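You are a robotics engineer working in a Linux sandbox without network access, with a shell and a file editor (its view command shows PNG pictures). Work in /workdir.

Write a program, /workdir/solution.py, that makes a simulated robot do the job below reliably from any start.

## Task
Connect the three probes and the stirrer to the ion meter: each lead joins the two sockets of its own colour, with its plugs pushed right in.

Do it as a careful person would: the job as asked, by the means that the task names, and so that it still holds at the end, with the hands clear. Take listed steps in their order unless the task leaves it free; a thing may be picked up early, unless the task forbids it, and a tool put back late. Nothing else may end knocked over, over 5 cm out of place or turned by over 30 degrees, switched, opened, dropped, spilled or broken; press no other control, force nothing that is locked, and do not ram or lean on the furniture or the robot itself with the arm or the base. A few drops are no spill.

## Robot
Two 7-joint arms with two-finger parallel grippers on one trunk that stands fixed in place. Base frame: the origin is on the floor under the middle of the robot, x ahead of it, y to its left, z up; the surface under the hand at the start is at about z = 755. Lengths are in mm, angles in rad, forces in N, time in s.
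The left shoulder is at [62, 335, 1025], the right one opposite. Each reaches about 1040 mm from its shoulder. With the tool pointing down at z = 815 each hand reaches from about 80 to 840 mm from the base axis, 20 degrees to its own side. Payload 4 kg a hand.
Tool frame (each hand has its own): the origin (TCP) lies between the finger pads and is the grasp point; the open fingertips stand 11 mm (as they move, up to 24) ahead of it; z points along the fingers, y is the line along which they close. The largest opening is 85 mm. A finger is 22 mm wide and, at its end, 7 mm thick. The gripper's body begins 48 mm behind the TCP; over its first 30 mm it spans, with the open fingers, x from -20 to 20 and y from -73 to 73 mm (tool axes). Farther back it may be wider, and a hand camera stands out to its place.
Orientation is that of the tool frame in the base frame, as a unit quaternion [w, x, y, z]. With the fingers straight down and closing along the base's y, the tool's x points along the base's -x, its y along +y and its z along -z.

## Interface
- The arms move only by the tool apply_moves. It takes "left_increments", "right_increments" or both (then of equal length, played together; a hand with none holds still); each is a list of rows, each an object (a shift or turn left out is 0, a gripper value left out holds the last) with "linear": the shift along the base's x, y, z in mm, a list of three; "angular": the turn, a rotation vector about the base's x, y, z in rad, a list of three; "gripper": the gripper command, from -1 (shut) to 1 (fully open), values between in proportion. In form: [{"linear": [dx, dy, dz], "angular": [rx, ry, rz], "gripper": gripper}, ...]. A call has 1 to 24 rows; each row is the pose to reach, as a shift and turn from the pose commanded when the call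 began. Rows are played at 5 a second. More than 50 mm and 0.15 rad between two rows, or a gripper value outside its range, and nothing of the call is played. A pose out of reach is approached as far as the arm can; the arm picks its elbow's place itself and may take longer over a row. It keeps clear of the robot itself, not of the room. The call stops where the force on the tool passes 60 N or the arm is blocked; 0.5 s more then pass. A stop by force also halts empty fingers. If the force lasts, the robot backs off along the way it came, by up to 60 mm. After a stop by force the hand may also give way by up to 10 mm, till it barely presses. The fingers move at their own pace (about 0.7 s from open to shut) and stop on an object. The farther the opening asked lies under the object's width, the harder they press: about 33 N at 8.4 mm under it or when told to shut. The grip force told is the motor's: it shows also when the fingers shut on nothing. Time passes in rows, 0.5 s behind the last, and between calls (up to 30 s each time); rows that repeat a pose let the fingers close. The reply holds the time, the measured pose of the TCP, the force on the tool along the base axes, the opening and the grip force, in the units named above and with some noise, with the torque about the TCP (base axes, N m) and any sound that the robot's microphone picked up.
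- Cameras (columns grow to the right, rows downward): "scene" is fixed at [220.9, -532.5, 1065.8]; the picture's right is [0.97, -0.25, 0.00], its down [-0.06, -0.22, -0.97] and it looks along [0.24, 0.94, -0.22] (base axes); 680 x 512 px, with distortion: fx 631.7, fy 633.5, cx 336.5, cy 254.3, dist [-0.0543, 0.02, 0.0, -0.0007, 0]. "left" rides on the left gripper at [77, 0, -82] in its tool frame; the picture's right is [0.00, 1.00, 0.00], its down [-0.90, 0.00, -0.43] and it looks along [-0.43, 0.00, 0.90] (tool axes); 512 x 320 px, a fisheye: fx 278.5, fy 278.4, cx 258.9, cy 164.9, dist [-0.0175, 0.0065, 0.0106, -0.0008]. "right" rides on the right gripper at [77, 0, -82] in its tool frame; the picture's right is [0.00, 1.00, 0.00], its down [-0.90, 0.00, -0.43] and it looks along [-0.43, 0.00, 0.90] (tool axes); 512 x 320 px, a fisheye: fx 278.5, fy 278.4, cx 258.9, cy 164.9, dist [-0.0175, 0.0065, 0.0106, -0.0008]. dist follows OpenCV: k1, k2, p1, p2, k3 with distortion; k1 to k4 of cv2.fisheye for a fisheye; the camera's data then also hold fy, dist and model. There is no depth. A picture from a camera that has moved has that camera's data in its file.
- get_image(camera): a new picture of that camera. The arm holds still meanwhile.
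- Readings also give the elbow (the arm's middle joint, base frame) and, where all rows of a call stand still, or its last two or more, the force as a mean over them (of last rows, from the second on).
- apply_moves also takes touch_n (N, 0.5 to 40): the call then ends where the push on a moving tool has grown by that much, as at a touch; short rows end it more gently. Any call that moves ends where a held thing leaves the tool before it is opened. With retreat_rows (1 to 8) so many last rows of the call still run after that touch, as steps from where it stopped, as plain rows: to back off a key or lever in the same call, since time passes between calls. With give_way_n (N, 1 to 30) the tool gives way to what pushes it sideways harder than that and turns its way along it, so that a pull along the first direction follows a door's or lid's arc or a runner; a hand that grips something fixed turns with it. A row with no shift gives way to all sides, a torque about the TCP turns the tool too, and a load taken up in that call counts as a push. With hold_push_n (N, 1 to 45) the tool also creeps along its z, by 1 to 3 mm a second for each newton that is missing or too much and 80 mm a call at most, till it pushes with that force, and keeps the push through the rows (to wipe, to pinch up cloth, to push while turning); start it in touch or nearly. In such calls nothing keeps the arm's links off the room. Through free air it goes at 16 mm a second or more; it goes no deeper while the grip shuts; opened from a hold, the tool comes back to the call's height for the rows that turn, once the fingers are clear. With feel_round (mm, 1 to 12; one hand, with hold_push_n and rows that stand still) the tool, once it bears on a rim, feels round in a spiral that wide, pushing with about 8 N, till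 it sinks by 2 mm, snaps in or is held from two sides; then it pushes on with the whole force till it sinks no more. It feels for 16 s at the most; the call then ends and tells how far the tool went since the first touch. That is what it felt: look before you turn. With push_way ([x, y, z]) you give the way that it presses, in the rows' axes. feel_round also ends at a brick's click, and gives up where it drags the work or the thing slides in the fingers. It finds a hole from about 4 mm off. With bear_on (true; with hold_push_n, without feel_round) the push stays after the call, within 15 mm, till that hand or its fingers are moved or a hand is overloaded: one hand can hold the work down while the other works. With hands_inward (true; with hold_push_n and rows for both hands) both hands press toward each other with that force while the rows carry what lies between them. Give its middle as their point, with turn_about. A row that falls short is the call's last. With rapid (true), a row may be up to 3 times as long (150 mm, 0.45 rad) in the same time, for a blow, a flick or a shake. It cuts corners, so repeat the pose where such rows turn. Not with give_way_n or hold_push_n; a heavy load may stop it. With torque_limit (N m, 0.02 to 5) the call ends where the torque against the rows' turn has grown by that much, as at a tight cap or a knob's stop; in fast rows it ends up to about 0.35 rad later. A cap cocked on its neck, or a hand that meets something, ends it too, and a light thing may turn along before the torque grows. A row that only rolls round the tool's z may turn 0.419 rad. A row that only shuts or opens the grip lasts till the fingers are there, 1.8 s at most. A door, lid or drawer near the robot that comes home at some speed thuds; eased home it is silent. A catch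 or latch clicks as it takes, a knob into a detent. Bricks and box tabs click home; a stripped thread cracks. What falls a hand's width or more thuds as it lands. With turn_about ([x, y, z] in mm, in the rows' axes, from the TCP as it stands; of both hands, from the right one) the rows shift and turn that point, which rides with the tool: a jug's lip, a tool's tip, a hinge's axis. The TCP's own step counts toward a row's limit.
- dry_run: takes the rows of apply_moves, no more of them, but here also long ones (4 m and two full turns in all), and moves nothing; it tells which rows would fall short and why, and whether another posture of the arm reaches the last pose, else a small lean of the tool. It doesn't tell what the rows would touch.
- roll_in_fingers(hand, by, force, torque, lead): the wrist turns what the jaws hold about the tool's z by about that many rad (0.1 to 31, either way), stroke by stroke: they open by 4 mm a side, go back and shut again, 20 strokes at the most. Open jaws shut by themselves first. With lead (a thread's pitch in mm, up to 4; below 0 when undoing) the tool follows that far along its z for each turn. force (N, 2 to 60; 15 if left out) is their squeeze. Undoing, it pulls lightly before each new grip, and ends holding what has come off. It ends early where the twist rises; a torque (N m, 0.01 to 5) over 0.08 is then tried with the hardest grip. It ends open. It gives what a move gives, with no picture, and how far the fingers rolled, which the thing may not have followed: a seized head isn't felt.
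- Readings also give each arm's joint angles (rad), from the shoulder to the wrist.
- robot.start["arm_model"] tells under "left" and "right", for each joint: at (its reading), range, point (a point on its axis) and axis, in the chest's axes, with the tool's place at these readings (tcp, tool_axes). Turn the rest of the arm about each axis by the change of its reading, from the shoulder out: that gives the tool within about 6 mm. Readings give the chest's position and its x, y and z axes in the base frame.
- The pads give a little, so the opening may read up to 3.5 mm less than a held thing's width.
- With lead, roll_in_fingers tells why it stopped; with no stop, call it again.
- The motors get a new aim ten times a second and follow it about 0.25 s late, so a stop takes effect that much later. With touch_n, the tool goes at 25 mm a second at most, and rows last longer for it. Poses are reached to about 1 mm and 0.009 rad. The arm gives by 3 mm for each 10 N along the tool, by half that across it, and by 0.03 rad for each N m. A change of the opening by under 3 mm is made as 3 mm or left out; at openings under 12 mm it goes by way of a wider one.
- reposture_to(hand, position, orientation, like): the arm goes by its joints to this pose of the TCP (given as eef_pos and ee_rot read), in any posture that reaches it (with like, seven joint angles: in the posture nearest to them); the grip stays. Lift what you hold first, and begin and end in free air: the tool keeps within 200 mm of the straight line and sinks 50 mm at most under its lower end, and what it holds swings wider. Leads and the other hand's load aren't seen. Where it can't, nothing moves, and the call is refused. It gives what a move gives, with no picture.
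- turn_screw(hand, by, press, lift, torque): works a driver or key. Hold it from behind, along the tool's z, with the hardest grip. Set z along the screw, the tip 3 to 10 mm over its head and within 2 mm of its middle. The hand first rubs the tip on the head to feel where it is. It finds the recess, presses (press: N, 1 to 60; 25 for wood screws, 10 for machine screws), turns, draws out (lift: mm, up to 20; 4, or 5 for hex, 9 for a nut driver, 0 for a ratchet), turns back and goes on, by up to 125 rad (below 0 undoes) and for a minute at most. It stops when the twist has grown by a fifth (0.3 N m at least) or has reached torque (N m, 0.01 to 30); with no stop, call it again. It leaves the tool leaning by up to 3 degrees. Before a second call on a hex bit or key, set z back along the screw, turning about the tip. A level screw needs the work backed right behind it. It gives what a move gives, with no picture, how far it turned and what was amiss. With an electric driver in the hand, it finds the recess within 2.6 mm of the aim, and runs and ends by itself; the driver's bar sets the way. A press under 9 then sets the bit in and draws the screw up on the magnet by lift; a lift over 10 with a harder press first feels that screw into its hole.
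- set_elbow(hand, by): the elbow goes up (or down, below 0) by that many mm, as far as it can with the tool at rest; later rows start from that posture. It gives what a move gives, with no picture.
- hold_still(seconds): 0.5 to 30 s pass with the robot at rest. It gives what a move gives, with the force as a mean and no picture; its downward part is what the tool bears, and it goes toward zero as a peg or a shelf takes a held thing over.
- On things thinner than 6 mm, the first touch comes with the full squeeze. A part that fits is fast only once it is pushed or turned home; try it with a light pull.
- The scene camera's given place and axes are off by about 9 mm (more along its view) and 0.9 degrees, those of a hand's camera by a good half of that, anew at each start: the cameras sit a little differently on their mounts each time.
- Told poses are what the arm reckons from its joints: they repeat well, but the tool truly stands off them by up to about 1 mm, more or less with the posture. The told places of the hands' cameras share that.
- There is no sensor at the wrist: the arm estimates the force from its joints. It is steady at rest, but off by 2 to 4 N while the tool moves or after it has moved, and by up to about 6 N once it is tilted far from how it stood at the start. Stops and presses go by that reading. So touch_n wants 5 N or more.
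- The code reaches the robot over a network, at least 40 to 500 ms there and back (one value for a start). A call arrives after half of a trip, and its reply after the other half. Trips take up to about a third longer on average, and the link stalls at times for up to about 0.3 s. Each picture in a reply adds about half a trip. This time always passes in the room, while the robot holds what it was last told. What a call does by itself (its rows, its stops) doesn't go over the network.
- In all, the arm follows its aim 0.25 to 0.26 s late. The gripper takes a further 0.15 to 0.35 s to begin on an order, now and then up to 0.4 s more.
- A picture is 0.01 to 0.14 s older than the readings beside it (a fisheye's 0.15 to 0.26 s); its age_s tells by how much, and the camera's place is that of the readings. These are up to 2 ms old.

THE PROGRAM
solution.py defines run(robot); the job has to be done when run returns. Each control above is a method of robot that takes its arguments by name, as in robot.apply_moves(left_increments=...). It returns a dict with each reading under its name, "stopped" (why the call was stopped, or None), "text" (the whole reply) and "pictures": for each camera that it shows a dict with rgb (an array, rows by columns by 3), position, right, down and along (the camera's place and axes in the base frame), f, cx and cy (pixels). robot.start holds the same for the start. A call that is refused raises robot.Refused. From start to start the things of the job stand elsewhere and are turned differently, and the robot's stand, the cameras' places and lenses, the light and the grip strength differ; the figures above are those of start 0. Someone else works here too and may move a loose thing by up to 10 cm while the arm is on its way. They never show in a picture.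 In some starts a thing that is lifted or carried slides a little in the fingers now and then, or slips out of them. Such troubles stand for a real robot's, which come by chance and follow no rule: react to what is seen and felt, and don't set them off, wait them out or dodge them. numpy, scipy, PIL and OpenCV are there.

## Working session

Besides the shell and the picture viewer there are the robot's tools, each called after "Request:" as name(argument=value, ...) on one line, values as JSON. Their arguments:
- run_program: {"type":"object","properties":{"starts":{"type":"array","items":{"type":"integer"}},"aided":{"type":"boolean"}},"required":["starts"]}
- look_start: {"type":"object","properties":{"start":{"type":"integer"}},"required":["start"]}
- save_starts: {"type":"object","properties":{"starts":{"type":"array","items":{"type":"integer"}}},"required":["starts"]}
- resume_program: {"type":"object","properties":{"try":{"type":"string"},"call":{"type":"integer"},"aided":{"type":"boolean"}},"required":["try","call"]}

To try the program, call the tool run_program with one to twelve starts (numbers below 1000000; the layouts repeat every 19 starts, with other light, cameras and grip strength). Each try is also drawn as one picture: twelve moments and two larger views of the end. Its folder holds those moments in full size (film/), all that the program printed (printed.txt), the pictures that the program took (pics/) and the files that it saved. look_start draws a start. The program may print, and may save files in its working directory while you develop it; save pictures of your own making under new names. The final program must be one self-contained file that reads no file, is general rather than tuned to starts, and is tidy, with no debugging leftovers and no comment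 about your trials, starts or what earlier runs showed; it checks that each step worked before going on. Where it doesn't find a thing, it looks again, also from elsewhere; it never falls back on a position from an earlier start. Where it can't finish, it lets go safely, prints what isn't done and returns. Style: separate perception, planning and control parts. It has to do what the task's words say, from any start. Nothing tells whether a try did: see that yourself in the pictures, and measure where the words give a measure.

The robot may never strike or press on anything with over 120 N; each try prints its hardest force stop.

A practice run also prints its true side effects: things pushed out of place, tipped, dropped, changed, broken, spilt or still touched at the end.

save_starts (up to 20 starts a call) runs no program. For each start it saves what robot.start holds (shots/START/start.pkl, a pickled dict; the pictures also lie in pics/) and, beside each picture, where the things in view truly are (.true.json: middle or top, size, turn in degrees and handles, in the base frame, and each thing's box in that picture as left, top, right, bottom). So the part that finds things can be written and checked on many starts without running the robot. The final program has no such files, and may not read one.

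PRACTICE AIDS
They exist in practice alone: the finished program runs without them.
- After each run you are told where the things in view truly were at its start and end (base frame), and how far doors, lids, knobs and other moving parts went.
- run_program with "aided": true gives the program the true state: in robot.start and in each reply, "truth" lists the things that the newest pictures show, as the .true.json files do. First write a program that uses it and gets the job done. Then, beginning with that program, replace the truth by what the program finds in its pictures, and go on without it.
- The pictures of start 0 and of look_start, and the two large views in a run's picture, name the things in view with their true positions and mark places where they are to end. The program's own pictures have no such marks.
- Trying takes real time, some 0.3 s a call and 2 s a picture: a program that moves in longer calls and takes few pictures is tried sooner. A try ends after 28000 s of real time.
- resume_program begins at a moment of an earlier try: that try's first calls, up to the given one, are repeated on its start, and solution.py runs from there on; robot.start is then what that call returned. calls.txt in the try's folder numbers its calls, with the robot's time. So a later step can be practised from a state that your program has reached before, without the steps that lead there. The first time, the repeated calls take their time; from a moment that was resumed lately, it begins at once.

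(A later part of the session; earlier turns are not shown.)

View /workdir/v/m_left_0.png

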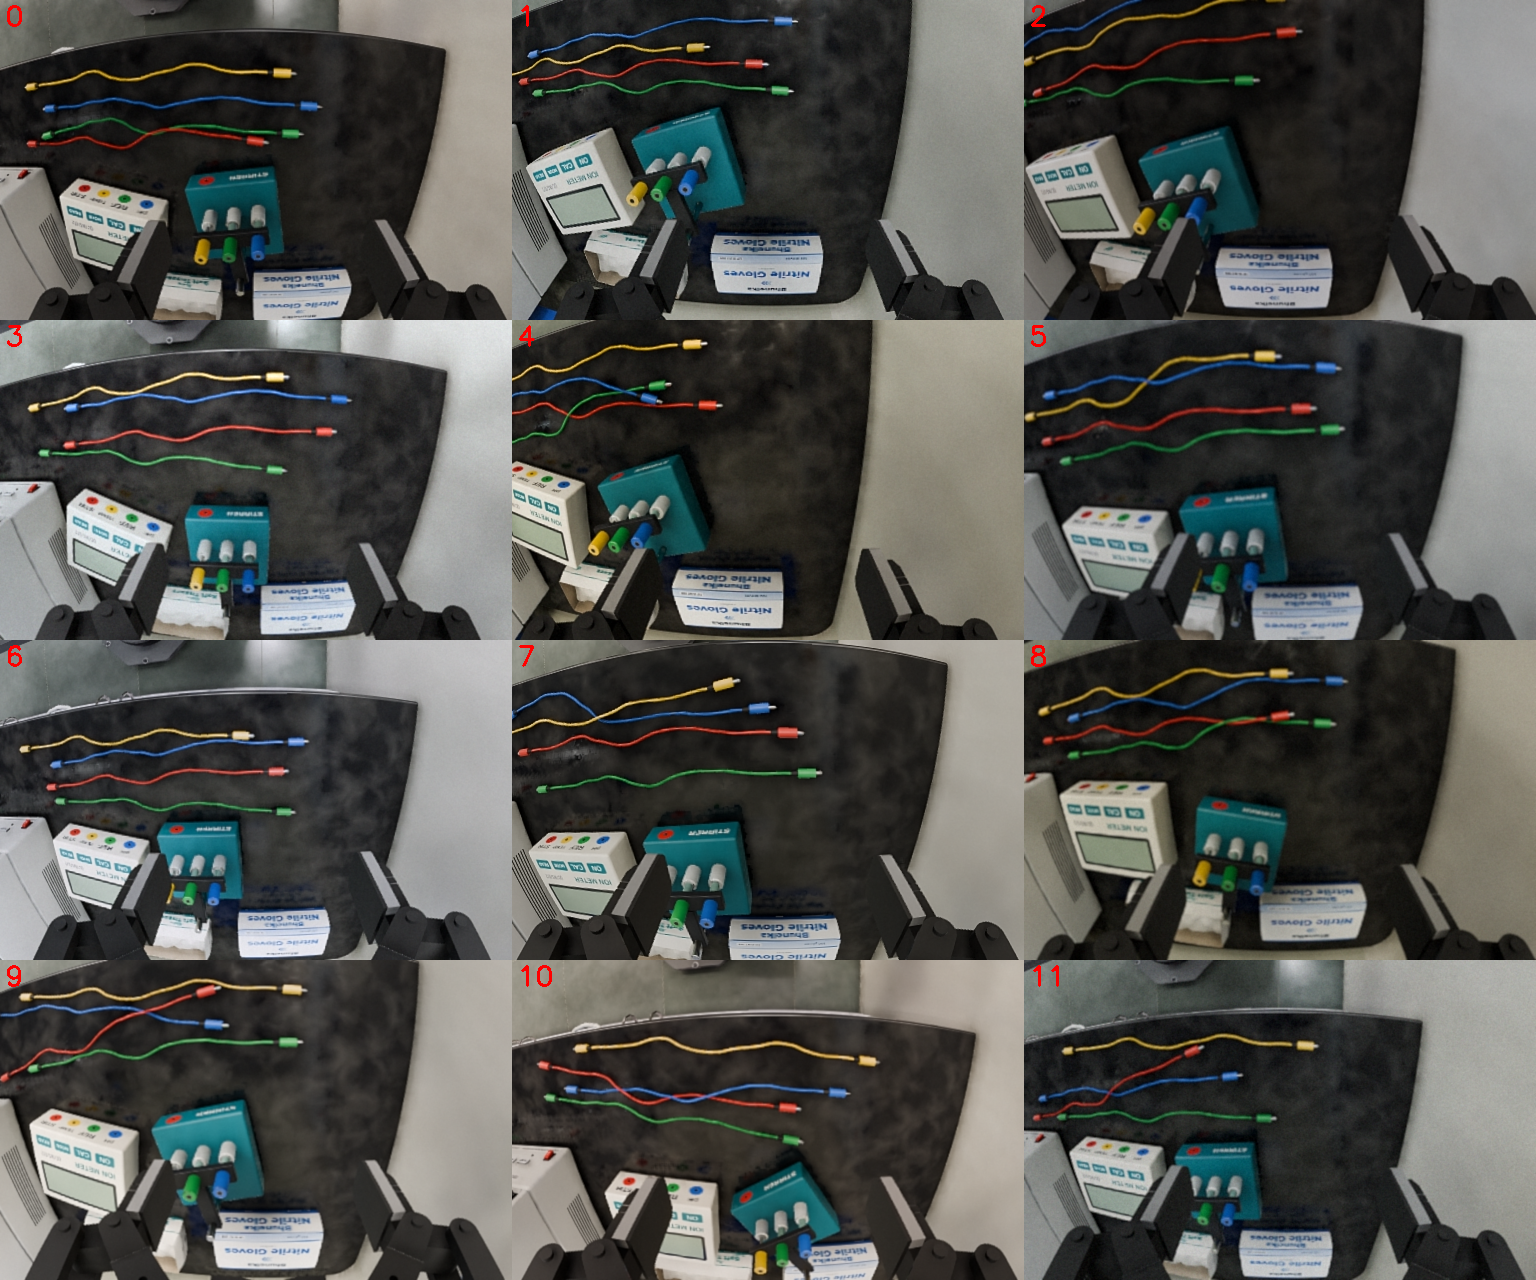

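View /workdir/v/m_left_12.png

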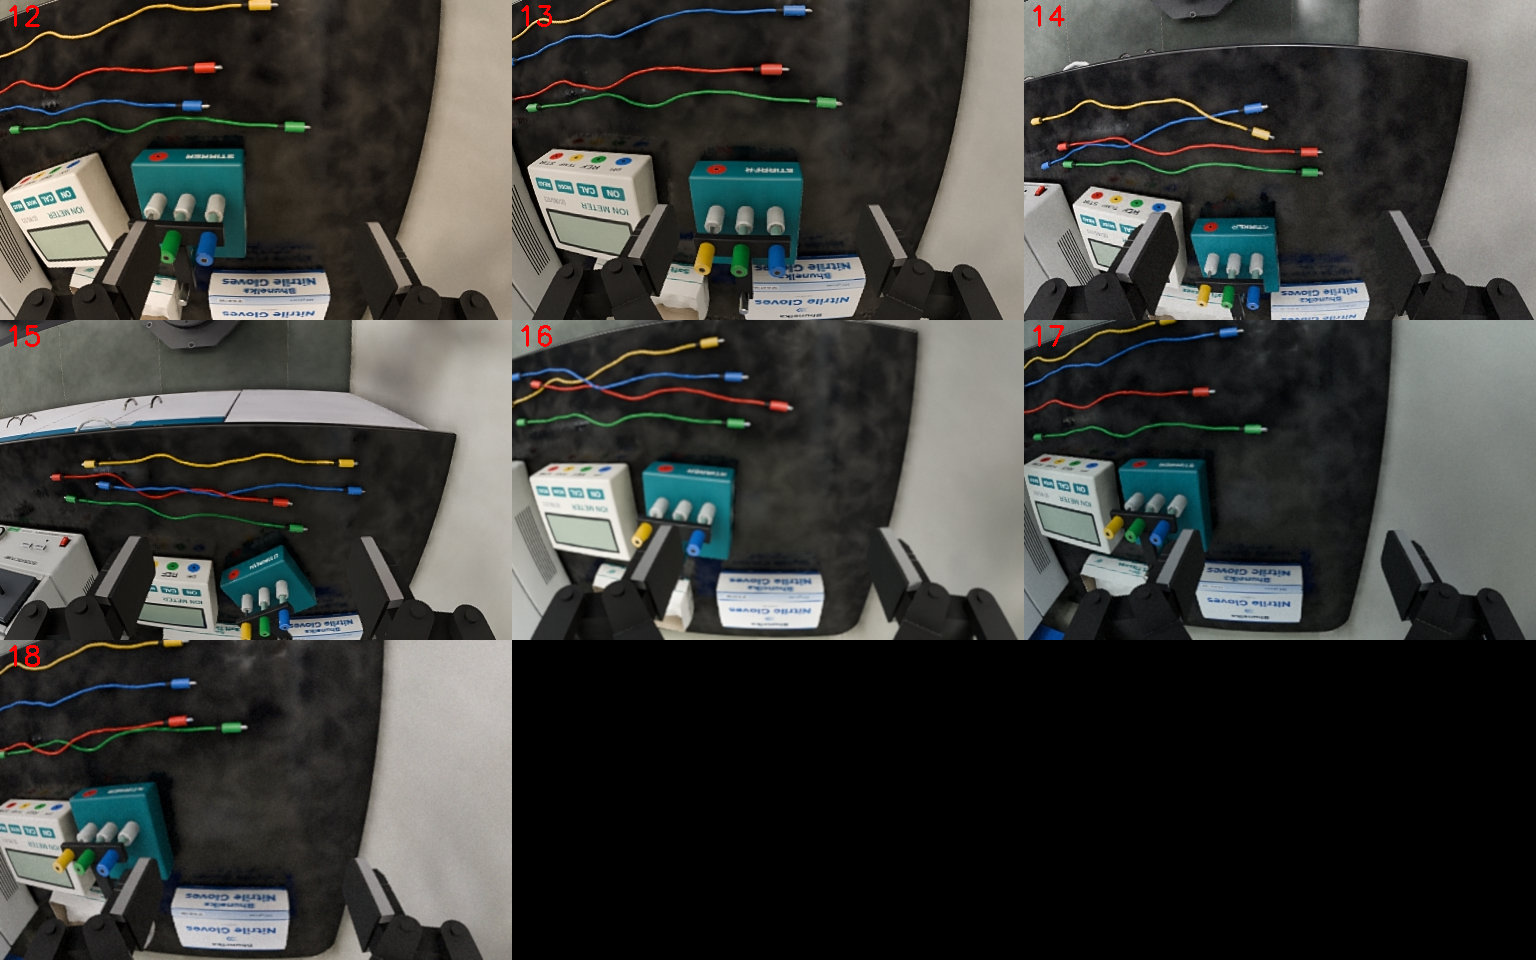

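View /workdir/v/m_scene_0.png

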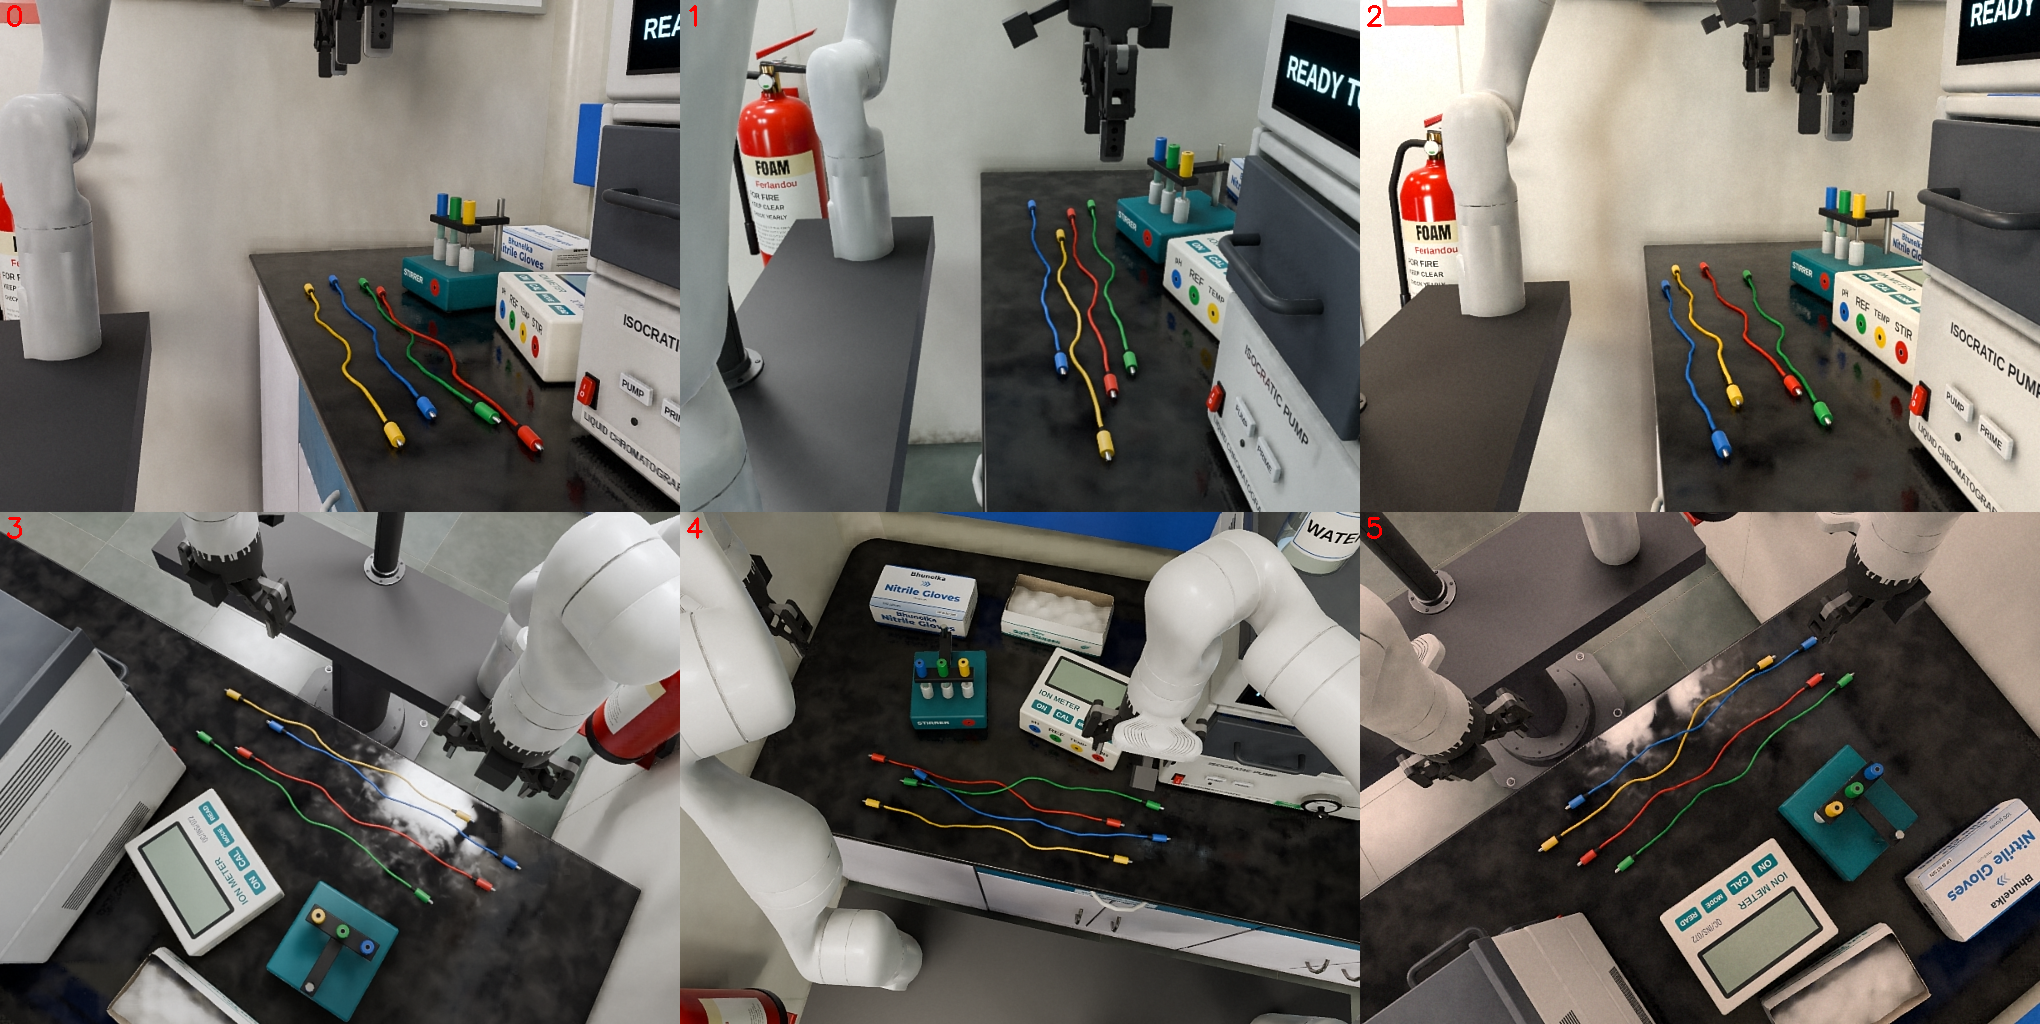

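View /workdir/v/m_scene_6.png

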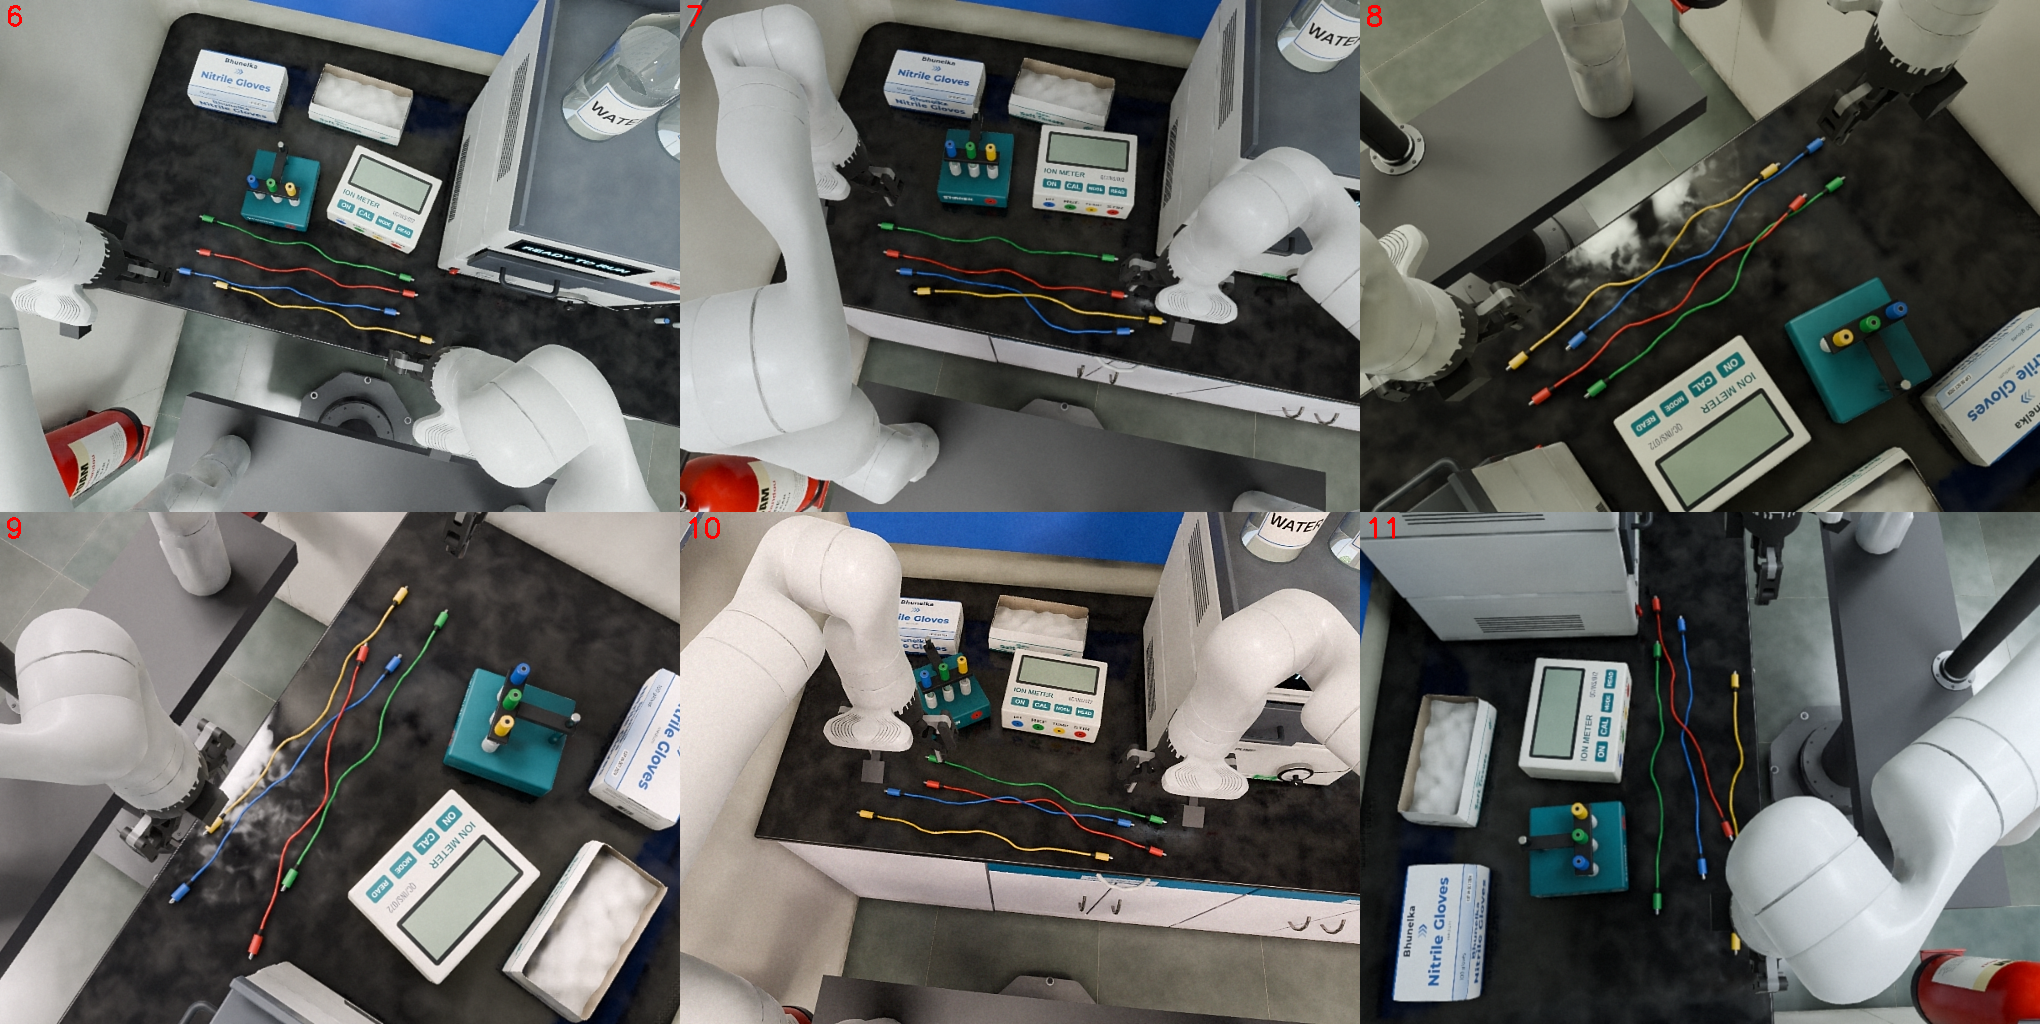

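View /workdir/v/m_scene_12.png

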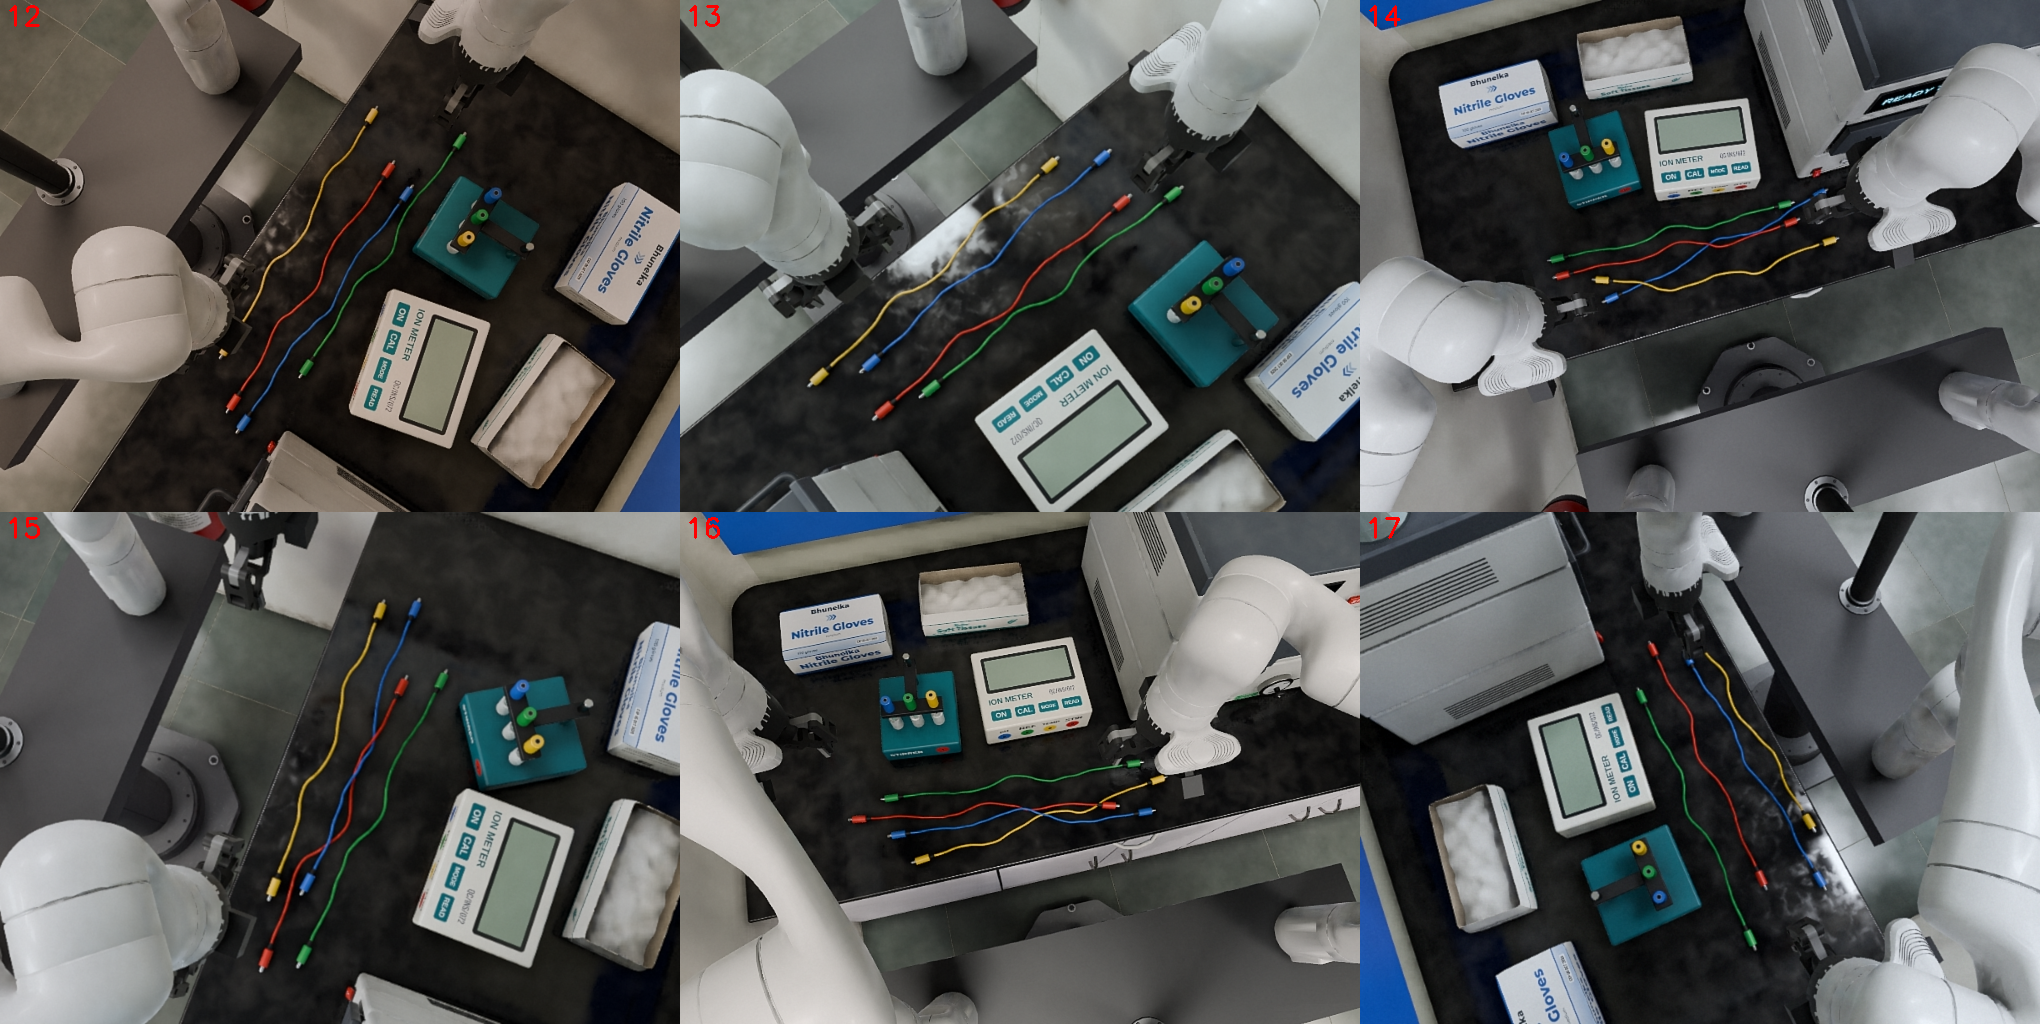

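```bash
cd /workdir; python3 -c "
import pickle, json, numpy as np
for s in range(19):
    st=pickle.load(open(f'shots/{s}/start.pkl','rb'))
    th={}
    for c in ['scene','left','right']:
        for t in json.load(open(f'shots/{s}/pics/000_{c}.true.json'))['things']:
            th[(t['name'],tuple(t['centre']))]=t
    print(s,'L',st['left_eef_pos'],st['left_ee_rot'],'R',st['right_eef_pos'],st['right_ee_rot'],'chest',st['chest position'], st['chest axes'][0])
    print('   ', [ (k[0].split()[0][0],[int(v) for v in k[1]],int(t['yaw'])) for k,t in sorted(th.items()) if 'plug' in k[0]])
    print('   ', [ (k[0][-12:],[int(v) for v in k[1]],t.get('axis')) for k,t in sorted(th.items()) if 'lead' not in k[0] and ('switch' in k[0] or 'drawer' in k[0])], sorted(set(k[0] for k in th if 'lead' not in k[0] and 'chrom' not in k[0] and 'autos' not in k[0])))
    p=st['pictures']; print('   ', [(c,p[c]['f'],p[c]['rgb'].shape[:2]) for c in p])
"
```

```text
0 L [448.7, 438.1, 1112.1] [0.001, 0.0, 1.0, 0.0] R [375.9, 16.2, 1107.7] [0.0, 0.0, 1.0, 0.0] chest [0.2, 0.1, 1025.0] [1.0, 0.0, 0.0]
    [('b', [455, 30, 761], -2), ('b', [473, 513, 761], -2), ('g', [510, 6, 761], 10), ('g', [520, 486, 761], -2), ('r', [527, -49, 761], 2), ('r', [533, 428, 761], -9), ('y', [406, -14, 761], -1), ('y', [421, 470, 761], -2)]
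    [('mpler drawer', [653, -152, 959], [-1.0, 0.0, 0.0]), ('power switch', [575, -60, 809], [0.0, 1.0, 0.0])] []
    [('scene', 631.7, (512, 680)), ('right', 278.5, (320, 512)), ('left', 278.5, (320, 512))]
1 L [458.4, 439.6, 1108.6] [0.0, 0.0, 1.0, 0.0] R [374.7, -31.6, 1030.4] [0.0, 0.0, 1.0, 0.0] chest [0.0, 0.0, 1025.0] [1.0, 0.0, 0.0]
    [('b', [343, -29, 761], 0), ('b', [345, 454, 761], 0), ('g', [424, -32, 761], -4), ('g', [455, 450, 761], -3), ('r', [393, -73, 761], -4), ('r', [413, 411, 761], -3), ('y', [371, -164, 761], -2), ('y', [383, 320, 761], -1)]
    [('mpler drawer', [553, -252, 959], [-1.0, 0.0, 0.0]), ('power switch', [475, -160, 809], [0.0, 1.0, 0.0])] []
    [('scene', 635.2, (512, 680)), ('right', 278.5, (320, 512)), ('left', 278.5, (320, 512))]
2 L [498.9, 458.5, 1081.6] [0.0, 0.0, 1.0, 0.0] R [454.6, -69.0, 1039.0] [0.0, 0.0, 1.0, 0.0] chest [-0.1, -0.0, 1024.8] [1.0, 0.0, 0.0]
    [('b', [332, 351, 761], 2), ('b', [355, -132, 761], 4), ('g', [463, -88, 761], -1), ('g', [476, 395, 761], -1), ('r', [408, 457, 761], 5), ('r', [449, -25, 761], 5), ('y', [355, 443, 761], 169), ('y', [383, -40, 761], 133)]
    [('mpler drawer', [603, -252, 959], [-1.0, 0.0, 0.0]), ('power switch', [525, -160, 809], [0.0, 1.0, 0.0])] []
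    [('scene', 617.8, (512, 680)), ('right', 278.5, (320, 512)), ('left', 278.5, (320, 512))]
3 L [405.7, 361.4, 1126.7] [0.001, -0.001, 1.0, 0.0] R [375.7, 4.1, 1116.9] [0.0, -0.001, 1.0, 0.0] chest [-0.0, 0.2, 1024.8] [1.0, 0.0004, 0.0]
    [('b', [378, 12, 761], 0), ('b', [380, 495, 761], 0), ('g', [466, -89, 761], -5), ('g', [508, 392, 761], -5), ('r', [437, 474, 761], 2), ('r', [452, -9, 761], 2), ('y', [348, 389, 761], 2), ('y', [365, -94, 761], 2)]
    [('mpler drawer', [603, -202, 959], [-1.0, 0.0, 0.0]), ('power switch', [525, -110, 809], [0.0, 1.0, 0.0])] []
    [('scene', 550.2, (512, 680)), ('right', 278.5, (320, 512)), ('left', 278.5, (320, 512))]
4 L [433.8, 557.3, 1096.2] [0.0, 0.0, 1.0, 0.0] R [375.7, 19.6, 1083.7] [0.0, 0.0, 1.0, 0.0] chest [-0.0, 0.1, 1024.8] [1.0, 0.0, 0.0]
    [('b', [370, -96, 761], 5), ('b', [401, 378, 762], 69), ('g', [382, 394, 761], -12), ('g', [433, -78, 761], -7), ('r', [382, -7, 761], -1), ('r', [419, 472, 761], -3), ('y', [314, -30, 761], -1), ('y', [325, 453, 761], -4)]
    [('mpler drawer', [553, -202, 959], [-1.0, 0.0, 0.0]), ('power switch', [475, -110, 809], [0.0, 1.0, 0.0])] []
    [('scene', 524.4, (512, 680)), ('right', 278.5, (320, 512)), ('left', 278.5, (320, 512))]
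5 L [502.1, 437.5, 1066.6] [0.0, 0.001, 1.0, 0.0] R [376.3, -18.3, 1037.0] [0.0, -0.001, 1.0, 0.002] chest [0.1, -0.1, 1024.8] [1.0, 0.0, 0.0]
    [('b', [428, 10, 761], 0), ('b', [431, 492, 761], 2), ('g', [521, 501, 761], 5), ('g', [559, 19, 761], 5), ('r', [490, 458, 761], 3), ('r', [515, -24, 761], 3), ('y', [415, 409, 761], 0), ('y', [460, -65, 761], 2)]
    [('mpler drawer', [653, -202, 959], [-1.0, 0.0, 0.0]), ('power switch', [575, -110, 809], [0.0, 1.0, 0.0])] []
    [('scene', 580.2, (512, 680)), ('right', 278.5, (320, 512)), ('left', 278.5, (320, 512))]
6 L [411.0, 473.8, 1133.2] [0.0, 0.0, 1.0, 0.001] R [375.6, 16.8, 1119.2] [0.0, 0.0, 1.0, 0.0] chest [0.0, 0.0, 1024.9] [1.0, 0.0, 0.0]
    [('b', [437, 537, 761], 3), ('b', [457, 54, 761], 3), ('g', [542, 37, 761], -3), ('g', [569, 520, 761], -3), ('r', [490, 504, 761], 2), ('r', [507, 21, 761], 2), ('y', [414, -39, 761], -1), ('y', [426, 444, 761], -1)]
    [('mpler drawer', [653, -152, 959], [-1.0, 0.0, 0.0]), ('power switch', [575, -60, 809], [0.0, 1.0, 0.0])] []
    [('scene', 424.7, (512, 680)), ('right', 278.5, (320, 512)), ('left', 278.5, (320, 512))]
7 L [432.9, 447.7, 1060.2] [0.0, 0.0, 1.0, 0.0] R [374.6, -32.0, 1042.5] [-0.001, 0.0, 1.0, -0.001] chest [-0.0, 0.1, 1024.8] [1.0, 0.0, 0.0]
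    [('b', [358, -32, 761], 15), ('b', [396, 434, 761], 8), ('g', [488, 502, 761], 3), ('g', [509, 19, 761], 3), ('r', [429, 473, 761], 1), ('r', [433, -11, 761], 1), ('y', [362, 387, 761], 13), ('y', [394, -96, 761], -178)]
    [('mpler drawer', [603, -202, 959], [-1.0, 0.0, 0.0]), ('power switch', [525, -110, 809], [0.0, 1.0, 0.0])] []
    [('scene', 479.0, (512, 680)), ('right', 278.5, (320, 512)), ('left', 278.5, (320, 512))]
8 L [420.7, 464.4, 1129.9] [0.0, 0.001, 1.0, 0.0] R [376.1, 5.5, 1087.7] [0.0, 0.0, 1.0, 0.001] chest [-0.1, 0.1, 1024.8] [1.0, 0.0, 0.0]
    [('b', [341, 543, 761], 3), ('b', [374, 67, 761], 8), ('g', [411, 527, 761], 1), ('g', [449, 50, 761], 4), ('r', [401, 460, 761], 97), ('r', [410, -22, 761], 1), ('y', [333, 457, 761], 4), ('y', [347, -21, 761], 7)]
    [('mpler drawer', [553, -152, 959], [-1.0, 0.0, 0.0]), ('power switch', [475, -60, 809], [0.0, 1.0, 0.0])] []
    [('scene', 650.2, (512, 680)), ('right', 278.5, (320, 512)), ('left', 278.5, (320, 512))]
9 L [469.1, 415.9, 1085.4] [0.0, 0.0, 1.0, 0.0] R [375.3, -27.0, 1051.2] [0.0, 0.0, 1.0, 0.0] chest [-0.1, 0.0, 1024.9] [1.0, 0.0, 0.0]
    [('b', [347, -132, 761], -10), ('b', [428, 344, 761], -4), ('g', [456, 454, 761], 2), ('g', [473, -29, 761], 2), ('r', [377, 333, 761], 29), ('r', [483, -135, 761], 14), ('y', [332, -23, 761], -12), ('y', [376, 458, 761], -2)]
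    [('mpler drawer', [603, -252, 959], [-1.0, 0.0, 0.0]), ('power switch', [525, -160, 809], [0.0, 1.0, 0.0])] ['probe stand']
    [('scene', 644.8, (512, 680)), ('right', 278.5, (320, 512)), ('left', 278.5, (320, 512))]
10 L [457.0, 293.7, 1099.1] [0.0, 0.0, 1.0, 0.0] R [454.4, -70.4, 1062.8] [0.0, 0.0, 1.0, 0.0] chest [-0.0, 0.0, 1024.9] [1.0, 0.0, 0.0]
    [('b', [505, -81, 761], -9), ('b', [524, 400, 761], -4), ('g', [519, -147, 761], -11), ('g', [609, 328, 761], -11), ('r', [451, -145, 761], -16), ('r', [550, 321, 761], -5), ('y', [430, -37, 761], -4), ('y', [470, 445, 761], -5)]
    [('mpler drawer', [703, -252, 959], [-1.0, 0.0, 0.0]), ('power switch', [625, -160, 809], [0.0, 1.0, 0.0])] []
    [('scene', 475.3, (512, 680)), ('right', 278.5, (320, 512)), ('left', 278.5, (320, 512))]
11 L [408.4, 475.1, 1136.3] [-0.001, 0.0, 1.0, 0.0] R [376.1, 18.2, 1100.8] [0.0, 0.0, 1.0, 0.001] chest [0.1, 0.1, 1024.9] [1.0, 0.0004, 0.0]
    [('b', [464, 379, 761], 6), ('b', [492, -103, 761], 6), ('g', [542, -47, 761], 0), ('g', [543, 436, 761], 0), ('r', [417, 313, 761], 19), ('r', [543, -152, 761], 7), ('y', [390, 24, 761], -2), ('y', [410, 507, 761], -2)]
    [('mpler drawer', [653, -202, 959], [-1.0, 0.0, 0.0]), ('power switch', [575, -110, 809], [0.0, 1.0, 0.0])] []
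    [('scene', 550.3, (512, 680)), ('right', 278.5, (320, 512)), ('left', 278.5, (320, 512))]
12 L [476.8, 407.3, 1038.1] [0.0, 0.0, 1.0, 0.0] R [376.0, -10.6, 1057.4] [0.0, 0.0, 1.0, 0.0] chest [-0.1, -0.0, 1024.9] [1.0, 0.0004, 0.0]
    [('b', [464, -162, 761], -2), ('b', [483, 321, 761], -2), ('g', [502, -27, 761], -1), ('g', [512, 456, 761], -1), ('r', [430, -143, 761], 0), ('r', [433, 340, 761], 0), ('y', [354, 409, 761], 2), ('y', [369, -75, 761], 2)]
    [('mpler drawer', [603, -252, 959], [-1.0, 0.0, 0.0]), ('power switch', [525, -160, 809], [0.0, 1.0, 0.0])] ['probe stand']
    [('scene', 576.4, (512, 680)), ('right', 278.5, (320, 512)), ('left', 278.5, (320, 512))]
13 L [506.9, 369.0, 1030.0] [0.0, 0.0, 1.0, 0.0] R [376.1, -4.1, 1075.1] [0.0, 0.0, 1.0, 0.0] chest [-0.0, -0.1, 1024.9] [1.0, 0.0004, 0.0]
    [('b', [391, 399, 761], 2), ('b', [406, -84, 761], 2), ('g', [495, -39, 761], -2), ('g', [511, 444, 761], -2), ('r', [468, 372, 761], 1), ('r', [474, -112, 761], 1), ('y', [345, 327, 761], 3), ('y', [371, -156, 761], 3)]
    [('mpler drawer', [603, -252, 959], [-1.0, 0.0, 0.0]), ('power switch', [525, -160, 809], [0.0, 1.0, 0.0])] ['probe stand']
    [('scene', 650.2, (512, 680)), ('right', 278.5, (320, 512)), ('left', 278.5, (320, 512))]
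14 L [418.3, 347.4, 1092.9] [0.001, 0.0, 1.0, 0.001] R [451.1, -88.4, 1114.4] [0.0, -0.001, 1.0, 0.0] chest [-0.0, 0.1, 1024.8] [1.0, 0.0004, 0.0]
    [('b', [448, 307, 761], 3), ('b', [539, -166, 761], 16), ('g', [537, -88, 761], -2), ('g', [556, 395, 761], -2), ('r', [498, -89, 761], 7), ('r', [519, 393, 761], -1), ('y', [438, -155, 761], 2), ('y', [488, 317, 761], 70)]
    [('mpler drawer', [653, -252, 959], [-1.0, 0.0, 0.0]), ('power switch', [575, -160, 809], [0.0, 1.0, 0.0])] []
    [('scene', 493.5, (512, 680)), ('right', 278.5, (320, 512)), ('left', 278.5, (320, 512))]
15 L [373.4, 270.2, 1127.5] [0.0, -0.001, 1.0, -0.001] R [450.6, -90.5, 1122.1] [0.001, 0.0, 1.0, 0.0] chest [-0.0, -0.1, 1024.7] [1.0, 0.0, 0.0]
    [('b', [510, -34, 761], 81), ('b', [521, 448, 761], -3), ('g', [543, -136, 761], -7), ('g', [602, 343, 761], -7), ('r', [490, -161, 761], 2), ('r', [544, 311, 761], 81), ('y', [463, -58, 761], 0), ('y', [467, 425, 761], 0)]
    [('mpler drawer', [703, -252, 959], [-1.0, 0.0, 0.0]), ('power switch', [625, -160, 809], [0.0, 1.0, 0.0])] []
    [('scene', 631.1, (512, 680)), ('right', 278.5, (320, 512)), ('left', 278.5, (320, 512))]
16 L [456.8, 429.2, 1107.4] [0.0, 0.0, 1.0, 0.0] R [374.8, -38.0, 1071.0] [0.0, 0.001, 1.0, 0.001] chest [0.1, 0.2, 1024.8] [1.0, 0.0, 0.0]
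    [('b', [344, -106, 761], -2), ('b', [403, 368, 761], -1), ('g', [444, -112, 761], -4), ('g', [478, 371, 761], -4), ('r', [372, -40, 761], 73), ('r', [449, 438, 761], -10), ('y', [347, 331, 761], 7), ('y', [400, -149, 761], 6)]
    [('mpler drawer', [603, -252, 959], [-1.0, 0.0, 0.0]), ('power switch', [525, -160, 809], [0.0, 1.0, 0.0])] []
    [('scene', 512.6, (512, 680)), ('right', 278.5, (320, 512)), ('left', 278.5, (320, 512))]
17 L [435.8, 557.3, 1099.7] [0.001, -0.001, 1.0, 0.0] R [373.5, 44.9, 1006.2] [0.0, 0.0, 1.0, 0.0] chest [-0.1, -0.2, 1024.9] [1.0, 0.0004, 0.0]
    [('b', [307, 467, 761], 3), ('b', [333, -16, 761], 3), ('g', [448, 18, 761], -1), ('g', [462, 501, 761], -1), ('r', [387, -63, 761], -1), ('r', [399, 421, 761], -1), ('y', [275, 369, 761], 3), ('y', [302, -114, 761], 3)]
    [('mpler drawer', [553, -202, 959], [-1.0, 0.0, 0.0]), ('power switch', [475, -110, 809], [0.0, 1.0, 0.0])] ['ion meter']
    [('scene', 543.3, (512, 680)), ('right', 278.5, (320, 512)), ('left', 278.5, (320, 512))]
18 L [506.7, 479.1, 1071.1] [0.0, 0.0, 1.0, 0.001] R [374.4, -35.6, 1124.6] [0.0, 0.0, 1.0, 0.001] chest [-0.0, -0.1, 1024.7] [1.0, 0.0004, 0.0]
    [('b', [410, -110, 761], -1), ('b', [424, 374, 761], -1), ('g', [492, 444, 761], 3), ('g', [499, -37, 761], 0), ('r', [479, 367, 761], 3), ('r', [488, -114, 761], -4), ('y', [336, -119, 761], -3), ('y', [360, 364, 761], -3)]
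    [('mpler drawer', [603, -252, 959], [-1.0, 0.0, 0.0]), ('power switch', [525, -160, 809], [0.0, 1.0, 0.0])] ['probe stand']
    [('scene', 520.9, (512, 680)), ('right', 278.5, (320, 512)), ('left', 278.5, (320, 512))]
```

```bash
cd /workdir; python3 -c "
import pickle, json, numpy as np
for s in range(19):
    for c in ['scene','left','right']:
        for t in json.load(open(f'shots/{s}/pics/000_{c}.true.json'))['things']:
            if 'lead' not in t['name'] and 'chrom' not in t['name'] and 'autos' not in t['name']: print(s,c,t)
"
```

```text
9 scene {'name': 'probe stand', 'centre': [641.0, 332.0, 837.0], 'size': [150.0, 160.0, 165.0], 'yaw': -78.0, 'tilt': 0, 'foot_top_z': [755.0, 920.0], 'box': [443, 151, 580, 285]}
9 left {'name': 'probe stand', 'centre': [641.0, 332.0, 837.0], 'size': [150.0, 160.0, 165.0], 'yaw': -78.0, 'tilt': 0, 'foot_top_z': [755.0, 920.0], 'box': [152, 140, 264, 283]}
9 right {'name': 'probe stand', 'centre': [641.0, 332.0, 837.0], 'size': [150.0, 160.0, 165.0], 'yaw': -78.0, 'tilt': 0, 'foot_top_z': [755.0, 920.0], 'box': [395, 194, 509, 309]}
12 scene {'name': 'probe stand', 'centre': [624.0, 315.0, 837.0], 'size': [150.0, 160.0, 165.0], 'yaw': -90.0, 'tilt': 0, 'foot_top_z': [755.0, 920.0], 'box': [412, 176, 539, 299]}
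12 left {'name': 'probe stand', 'centre': [624.0, 315.0, 837.0], 'size': [150.0, 160.0, 165.0], 'yaw': -90.0, 'tilt': 0, 'foot_top_z': [755.0, 920.0], 'box': [125, 149, 248, 309]}
12 right {'name': 'probe stand', 'centre': [624.0, 315.0, 837.0], 'size': [150.0, 160.0, 165.0], 'yaw': -90.0, 'tilt': 0, 'foot_top_z': [755.0, 920.0], 'box': [381, 195, 497, 309]}
13 scene {'name': 'probe stand', 'centre': [677.0, 338.0, 837.0], 'size': [150.0, 160.0, 165.0], 'yaw': -91.0, 'tilt': 0, 'foot_top_z': [755.0, 920.0], 'box': [448, 241, 599, 388]}
13 left {'name': 'probe stand', 'centre': [677.0, 338.0, 837.0], 'size': [150.0, 160.0, 165.0], 'yaw': -91.0, 'tilt': 0, 'foot_top_z': [755.0, 920.0], 'box': [178, 161, 291, 315]}
13 right {'name': 'probe stand', 'centre': [677.0, 338.0, 837.0], 'size': [150.0, 160.0, 165.0], 'yaw': -91.0, 'tilt': 0, 'foot_top_z': [755.0, 920.0], 'box': [386, 208, 486, 306]}
17 scene {'name': 'ion meter', 'centre': [584.0, 114.0, 794.0], 'size': [210.0, 170.0, 79.0], 'yaw': -97.0, 'tilt': 0, 'foot_top_z': [755.0, 834.0], 'box': [168, 181, 296, 326]}
17 left {'name': 'ion meter', 'centre': [584.0, 114.0, 794.0], 'size': [210.0, 170.0, 79.0], 'yaw': -97.0, 'tilt': 0, 'foot_top_z': [755.0, 834.0], 'box': [-1, 128, 103, 236]}
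17 right {'name': 'ion meter', 'centre': [584.0, 114.0, 794.0], 'size': [210.0, 170.0, 79.0], 'yaw': -97.0, 'tilt': 0, 'foot_top_z': [755.0, 834.0], 'box': [225, 184, 394, 310]}
18 scene {'name': 'probe stand', 'centre': [656.0, 251.0, 837.0], 'size': [150.0, 160.0, 165.0], 'yaw': -87.0, 'tilt': 0, 'foot_top_z': [755.0, 920.0], 'box': [215, 324, 341, 453]}
18 left {'name': 'probe stand', 'centre': [656.0, 251.0, 837.0], 'size': [150.0, 160.0, 165.0], 'yaw': -87.0, 'tilt': 0, 'foot_top_z': [755.0, 920.0], 'box': [50, 142, 178, 282]}
18 right {'name': 'probe stand', 'centre': [656.0, 251.0, 837.0], 'size': [150.0, 160.0, 165.0], 'yaw': -87.0, 'tilt': 0, 'foot_top_z': [755.0, 920.0], 'box': [358, 189, 453, 277]}
```

Request:
look_start(start=17)

```text
time: 0.0
left_eef_pos: [435.8, 557.3, 1099.7]
left_ee_rot: [0.001, -0.001, 1.0, 0.0]
left_contact_force: [0.0, 0.0, 0.0]
left_wrist_torque: [0.0, 0.0, 0.0]
left_opening: 85.1
left_gripper_force: 0.1
left_joint angles: [-0.066, 0.337, 0.71, 1.342, -0.218, 1.539, -2.388]
left_elbow: [202.1, 346.9, 1420.0]
right_eef_pos: [373.5, 44.9, 1006.2]
right_ee_rot: [0.0, 0.0, 1.0, 0.0]
right_contact_force: [0.0, 0.0, 0.0]
right_wrist_torque: [0.0, 0.0, 0.0]
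right_opening: 85.1
right_gripper_force: 0.0
right_joint angles: [0.871, 0.459, 0.0, 1.389, 0.0, 1.293, 2.271]
right_elbow: [184.1, -191.0, 1402.2]
chest position: [-0.1, -0.2, 1024.9]
chest axes: [[1.0, 0.0004, 0.0], [-0.0004, 1.0, 0.0], [0.0, 0.0, 1.0]]
pictures: runs/002_start17/pics/000_scene.png, runs/002_start17/pics/000_right.png, runs/002_start17/pics/000_left.png
```

View /workdir/runs/002_start17/pics/000_scene.png

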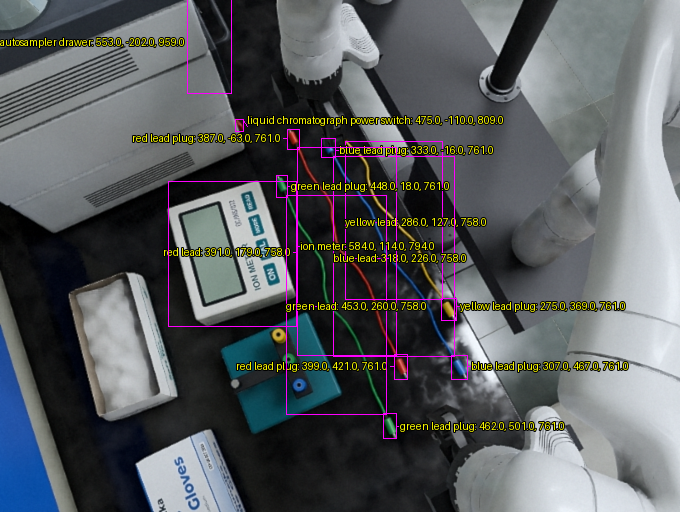

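```bash
cd /workdir; ls -R runs; python3 -c "
import pickle
s=pickle.load(open('shots/17/start.pkl','rb'))
print(s['arm_model'])"
```

```text
runs:
002_start17

runs/002_start17:
pics

runs/002_start17/pics:
000_left.json
000_left.png
000_right.json
000_right.png
000_scene.json
000_scene.png
{'left': {'at': [-0.0672, 0.3372, 0.71, 1.34286, -0.21817, 1.53868, -2.38709], 'range': [[-3.05433, 3.05433], [-2.19911, 2.19911], [-3.05433, 3.05433], [0.03491, 2.53073], [-3.05433, 3.05433], [-2.04204, 2.04204], [-3.05433, 3.05433]], 'point': [[60.0, 330.0, -128.4], [59.6, 335.4, 0.0], [128.7, 346.4, 198.5], [202.3, 346.5, 395.7], [358.2, 484.8, 387.8], [435.4, 557.3, 384.5], [435.7, 557.2, 217.1]], 'axis': [[0.0, 0.0, -1.0], [-0.0671, 0.9977, 0.0], [0.3301, 0.0222, 0.9437], [-0.6646, 0.7154, 0.2157], [0.7276, 0.6853, -0.0311], [-0.6857, 0.7279, -0.0007], [0.0011, 0.0002, -1.0]], 'slides': [False, False, False, False, False, False, False], 'tcp': [435.9, 557.2, 75.0], 'tool_axes': [[-1.0, -0.001, -0.0011], [-0.001, 1.0, 0.0002], [0.0011, 0.0002, -1.0]]}, 'right': {'at': [0.87162, 0.45902, 0.00052, 1.38981, -0.0007, 1.29329, 2.27085], 'range': [[-3.05433, 3.05433], [-2.19911, 2.19911], [-3.05433, 3.05433], [0.03491, 2.53073], [-3.05433, 3.05433], [-2.04204, 2.04204], [-3.05433, 3.05433]], 'point': [[60.0, -330.0, -128.4], [64.1, -333.5, 0.0], [129.0, -266.2, 188.6], [184.1, -190.8, 377.2], [308.3, -33.3, 320.0], [373.7, 44.7, 290.9], [373.5, 44.8, 123.5]], 'axis': [[0.0, 0.0, 1.0], [-0.7654, 0.6436, 0.0], [-0.2851, -0.3391, -0.8965], [-0.7651, 0.6439, -0.0002], [-0.6193, -0.7357, 0.2744], [-0.765, 0.6441, 0.0004], [0.0006, 0.0001, 1.0]], 'slides': [False, False, False, False, False, False, False], 'tcp': [373.4, 44.8, -18.6], 'tool_axes': [[-1.0, -0.0003, 0.0006], [-0.0003, 1.0, -0.0001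], [-0.0006, -0.0001, -1.0]]}}
```

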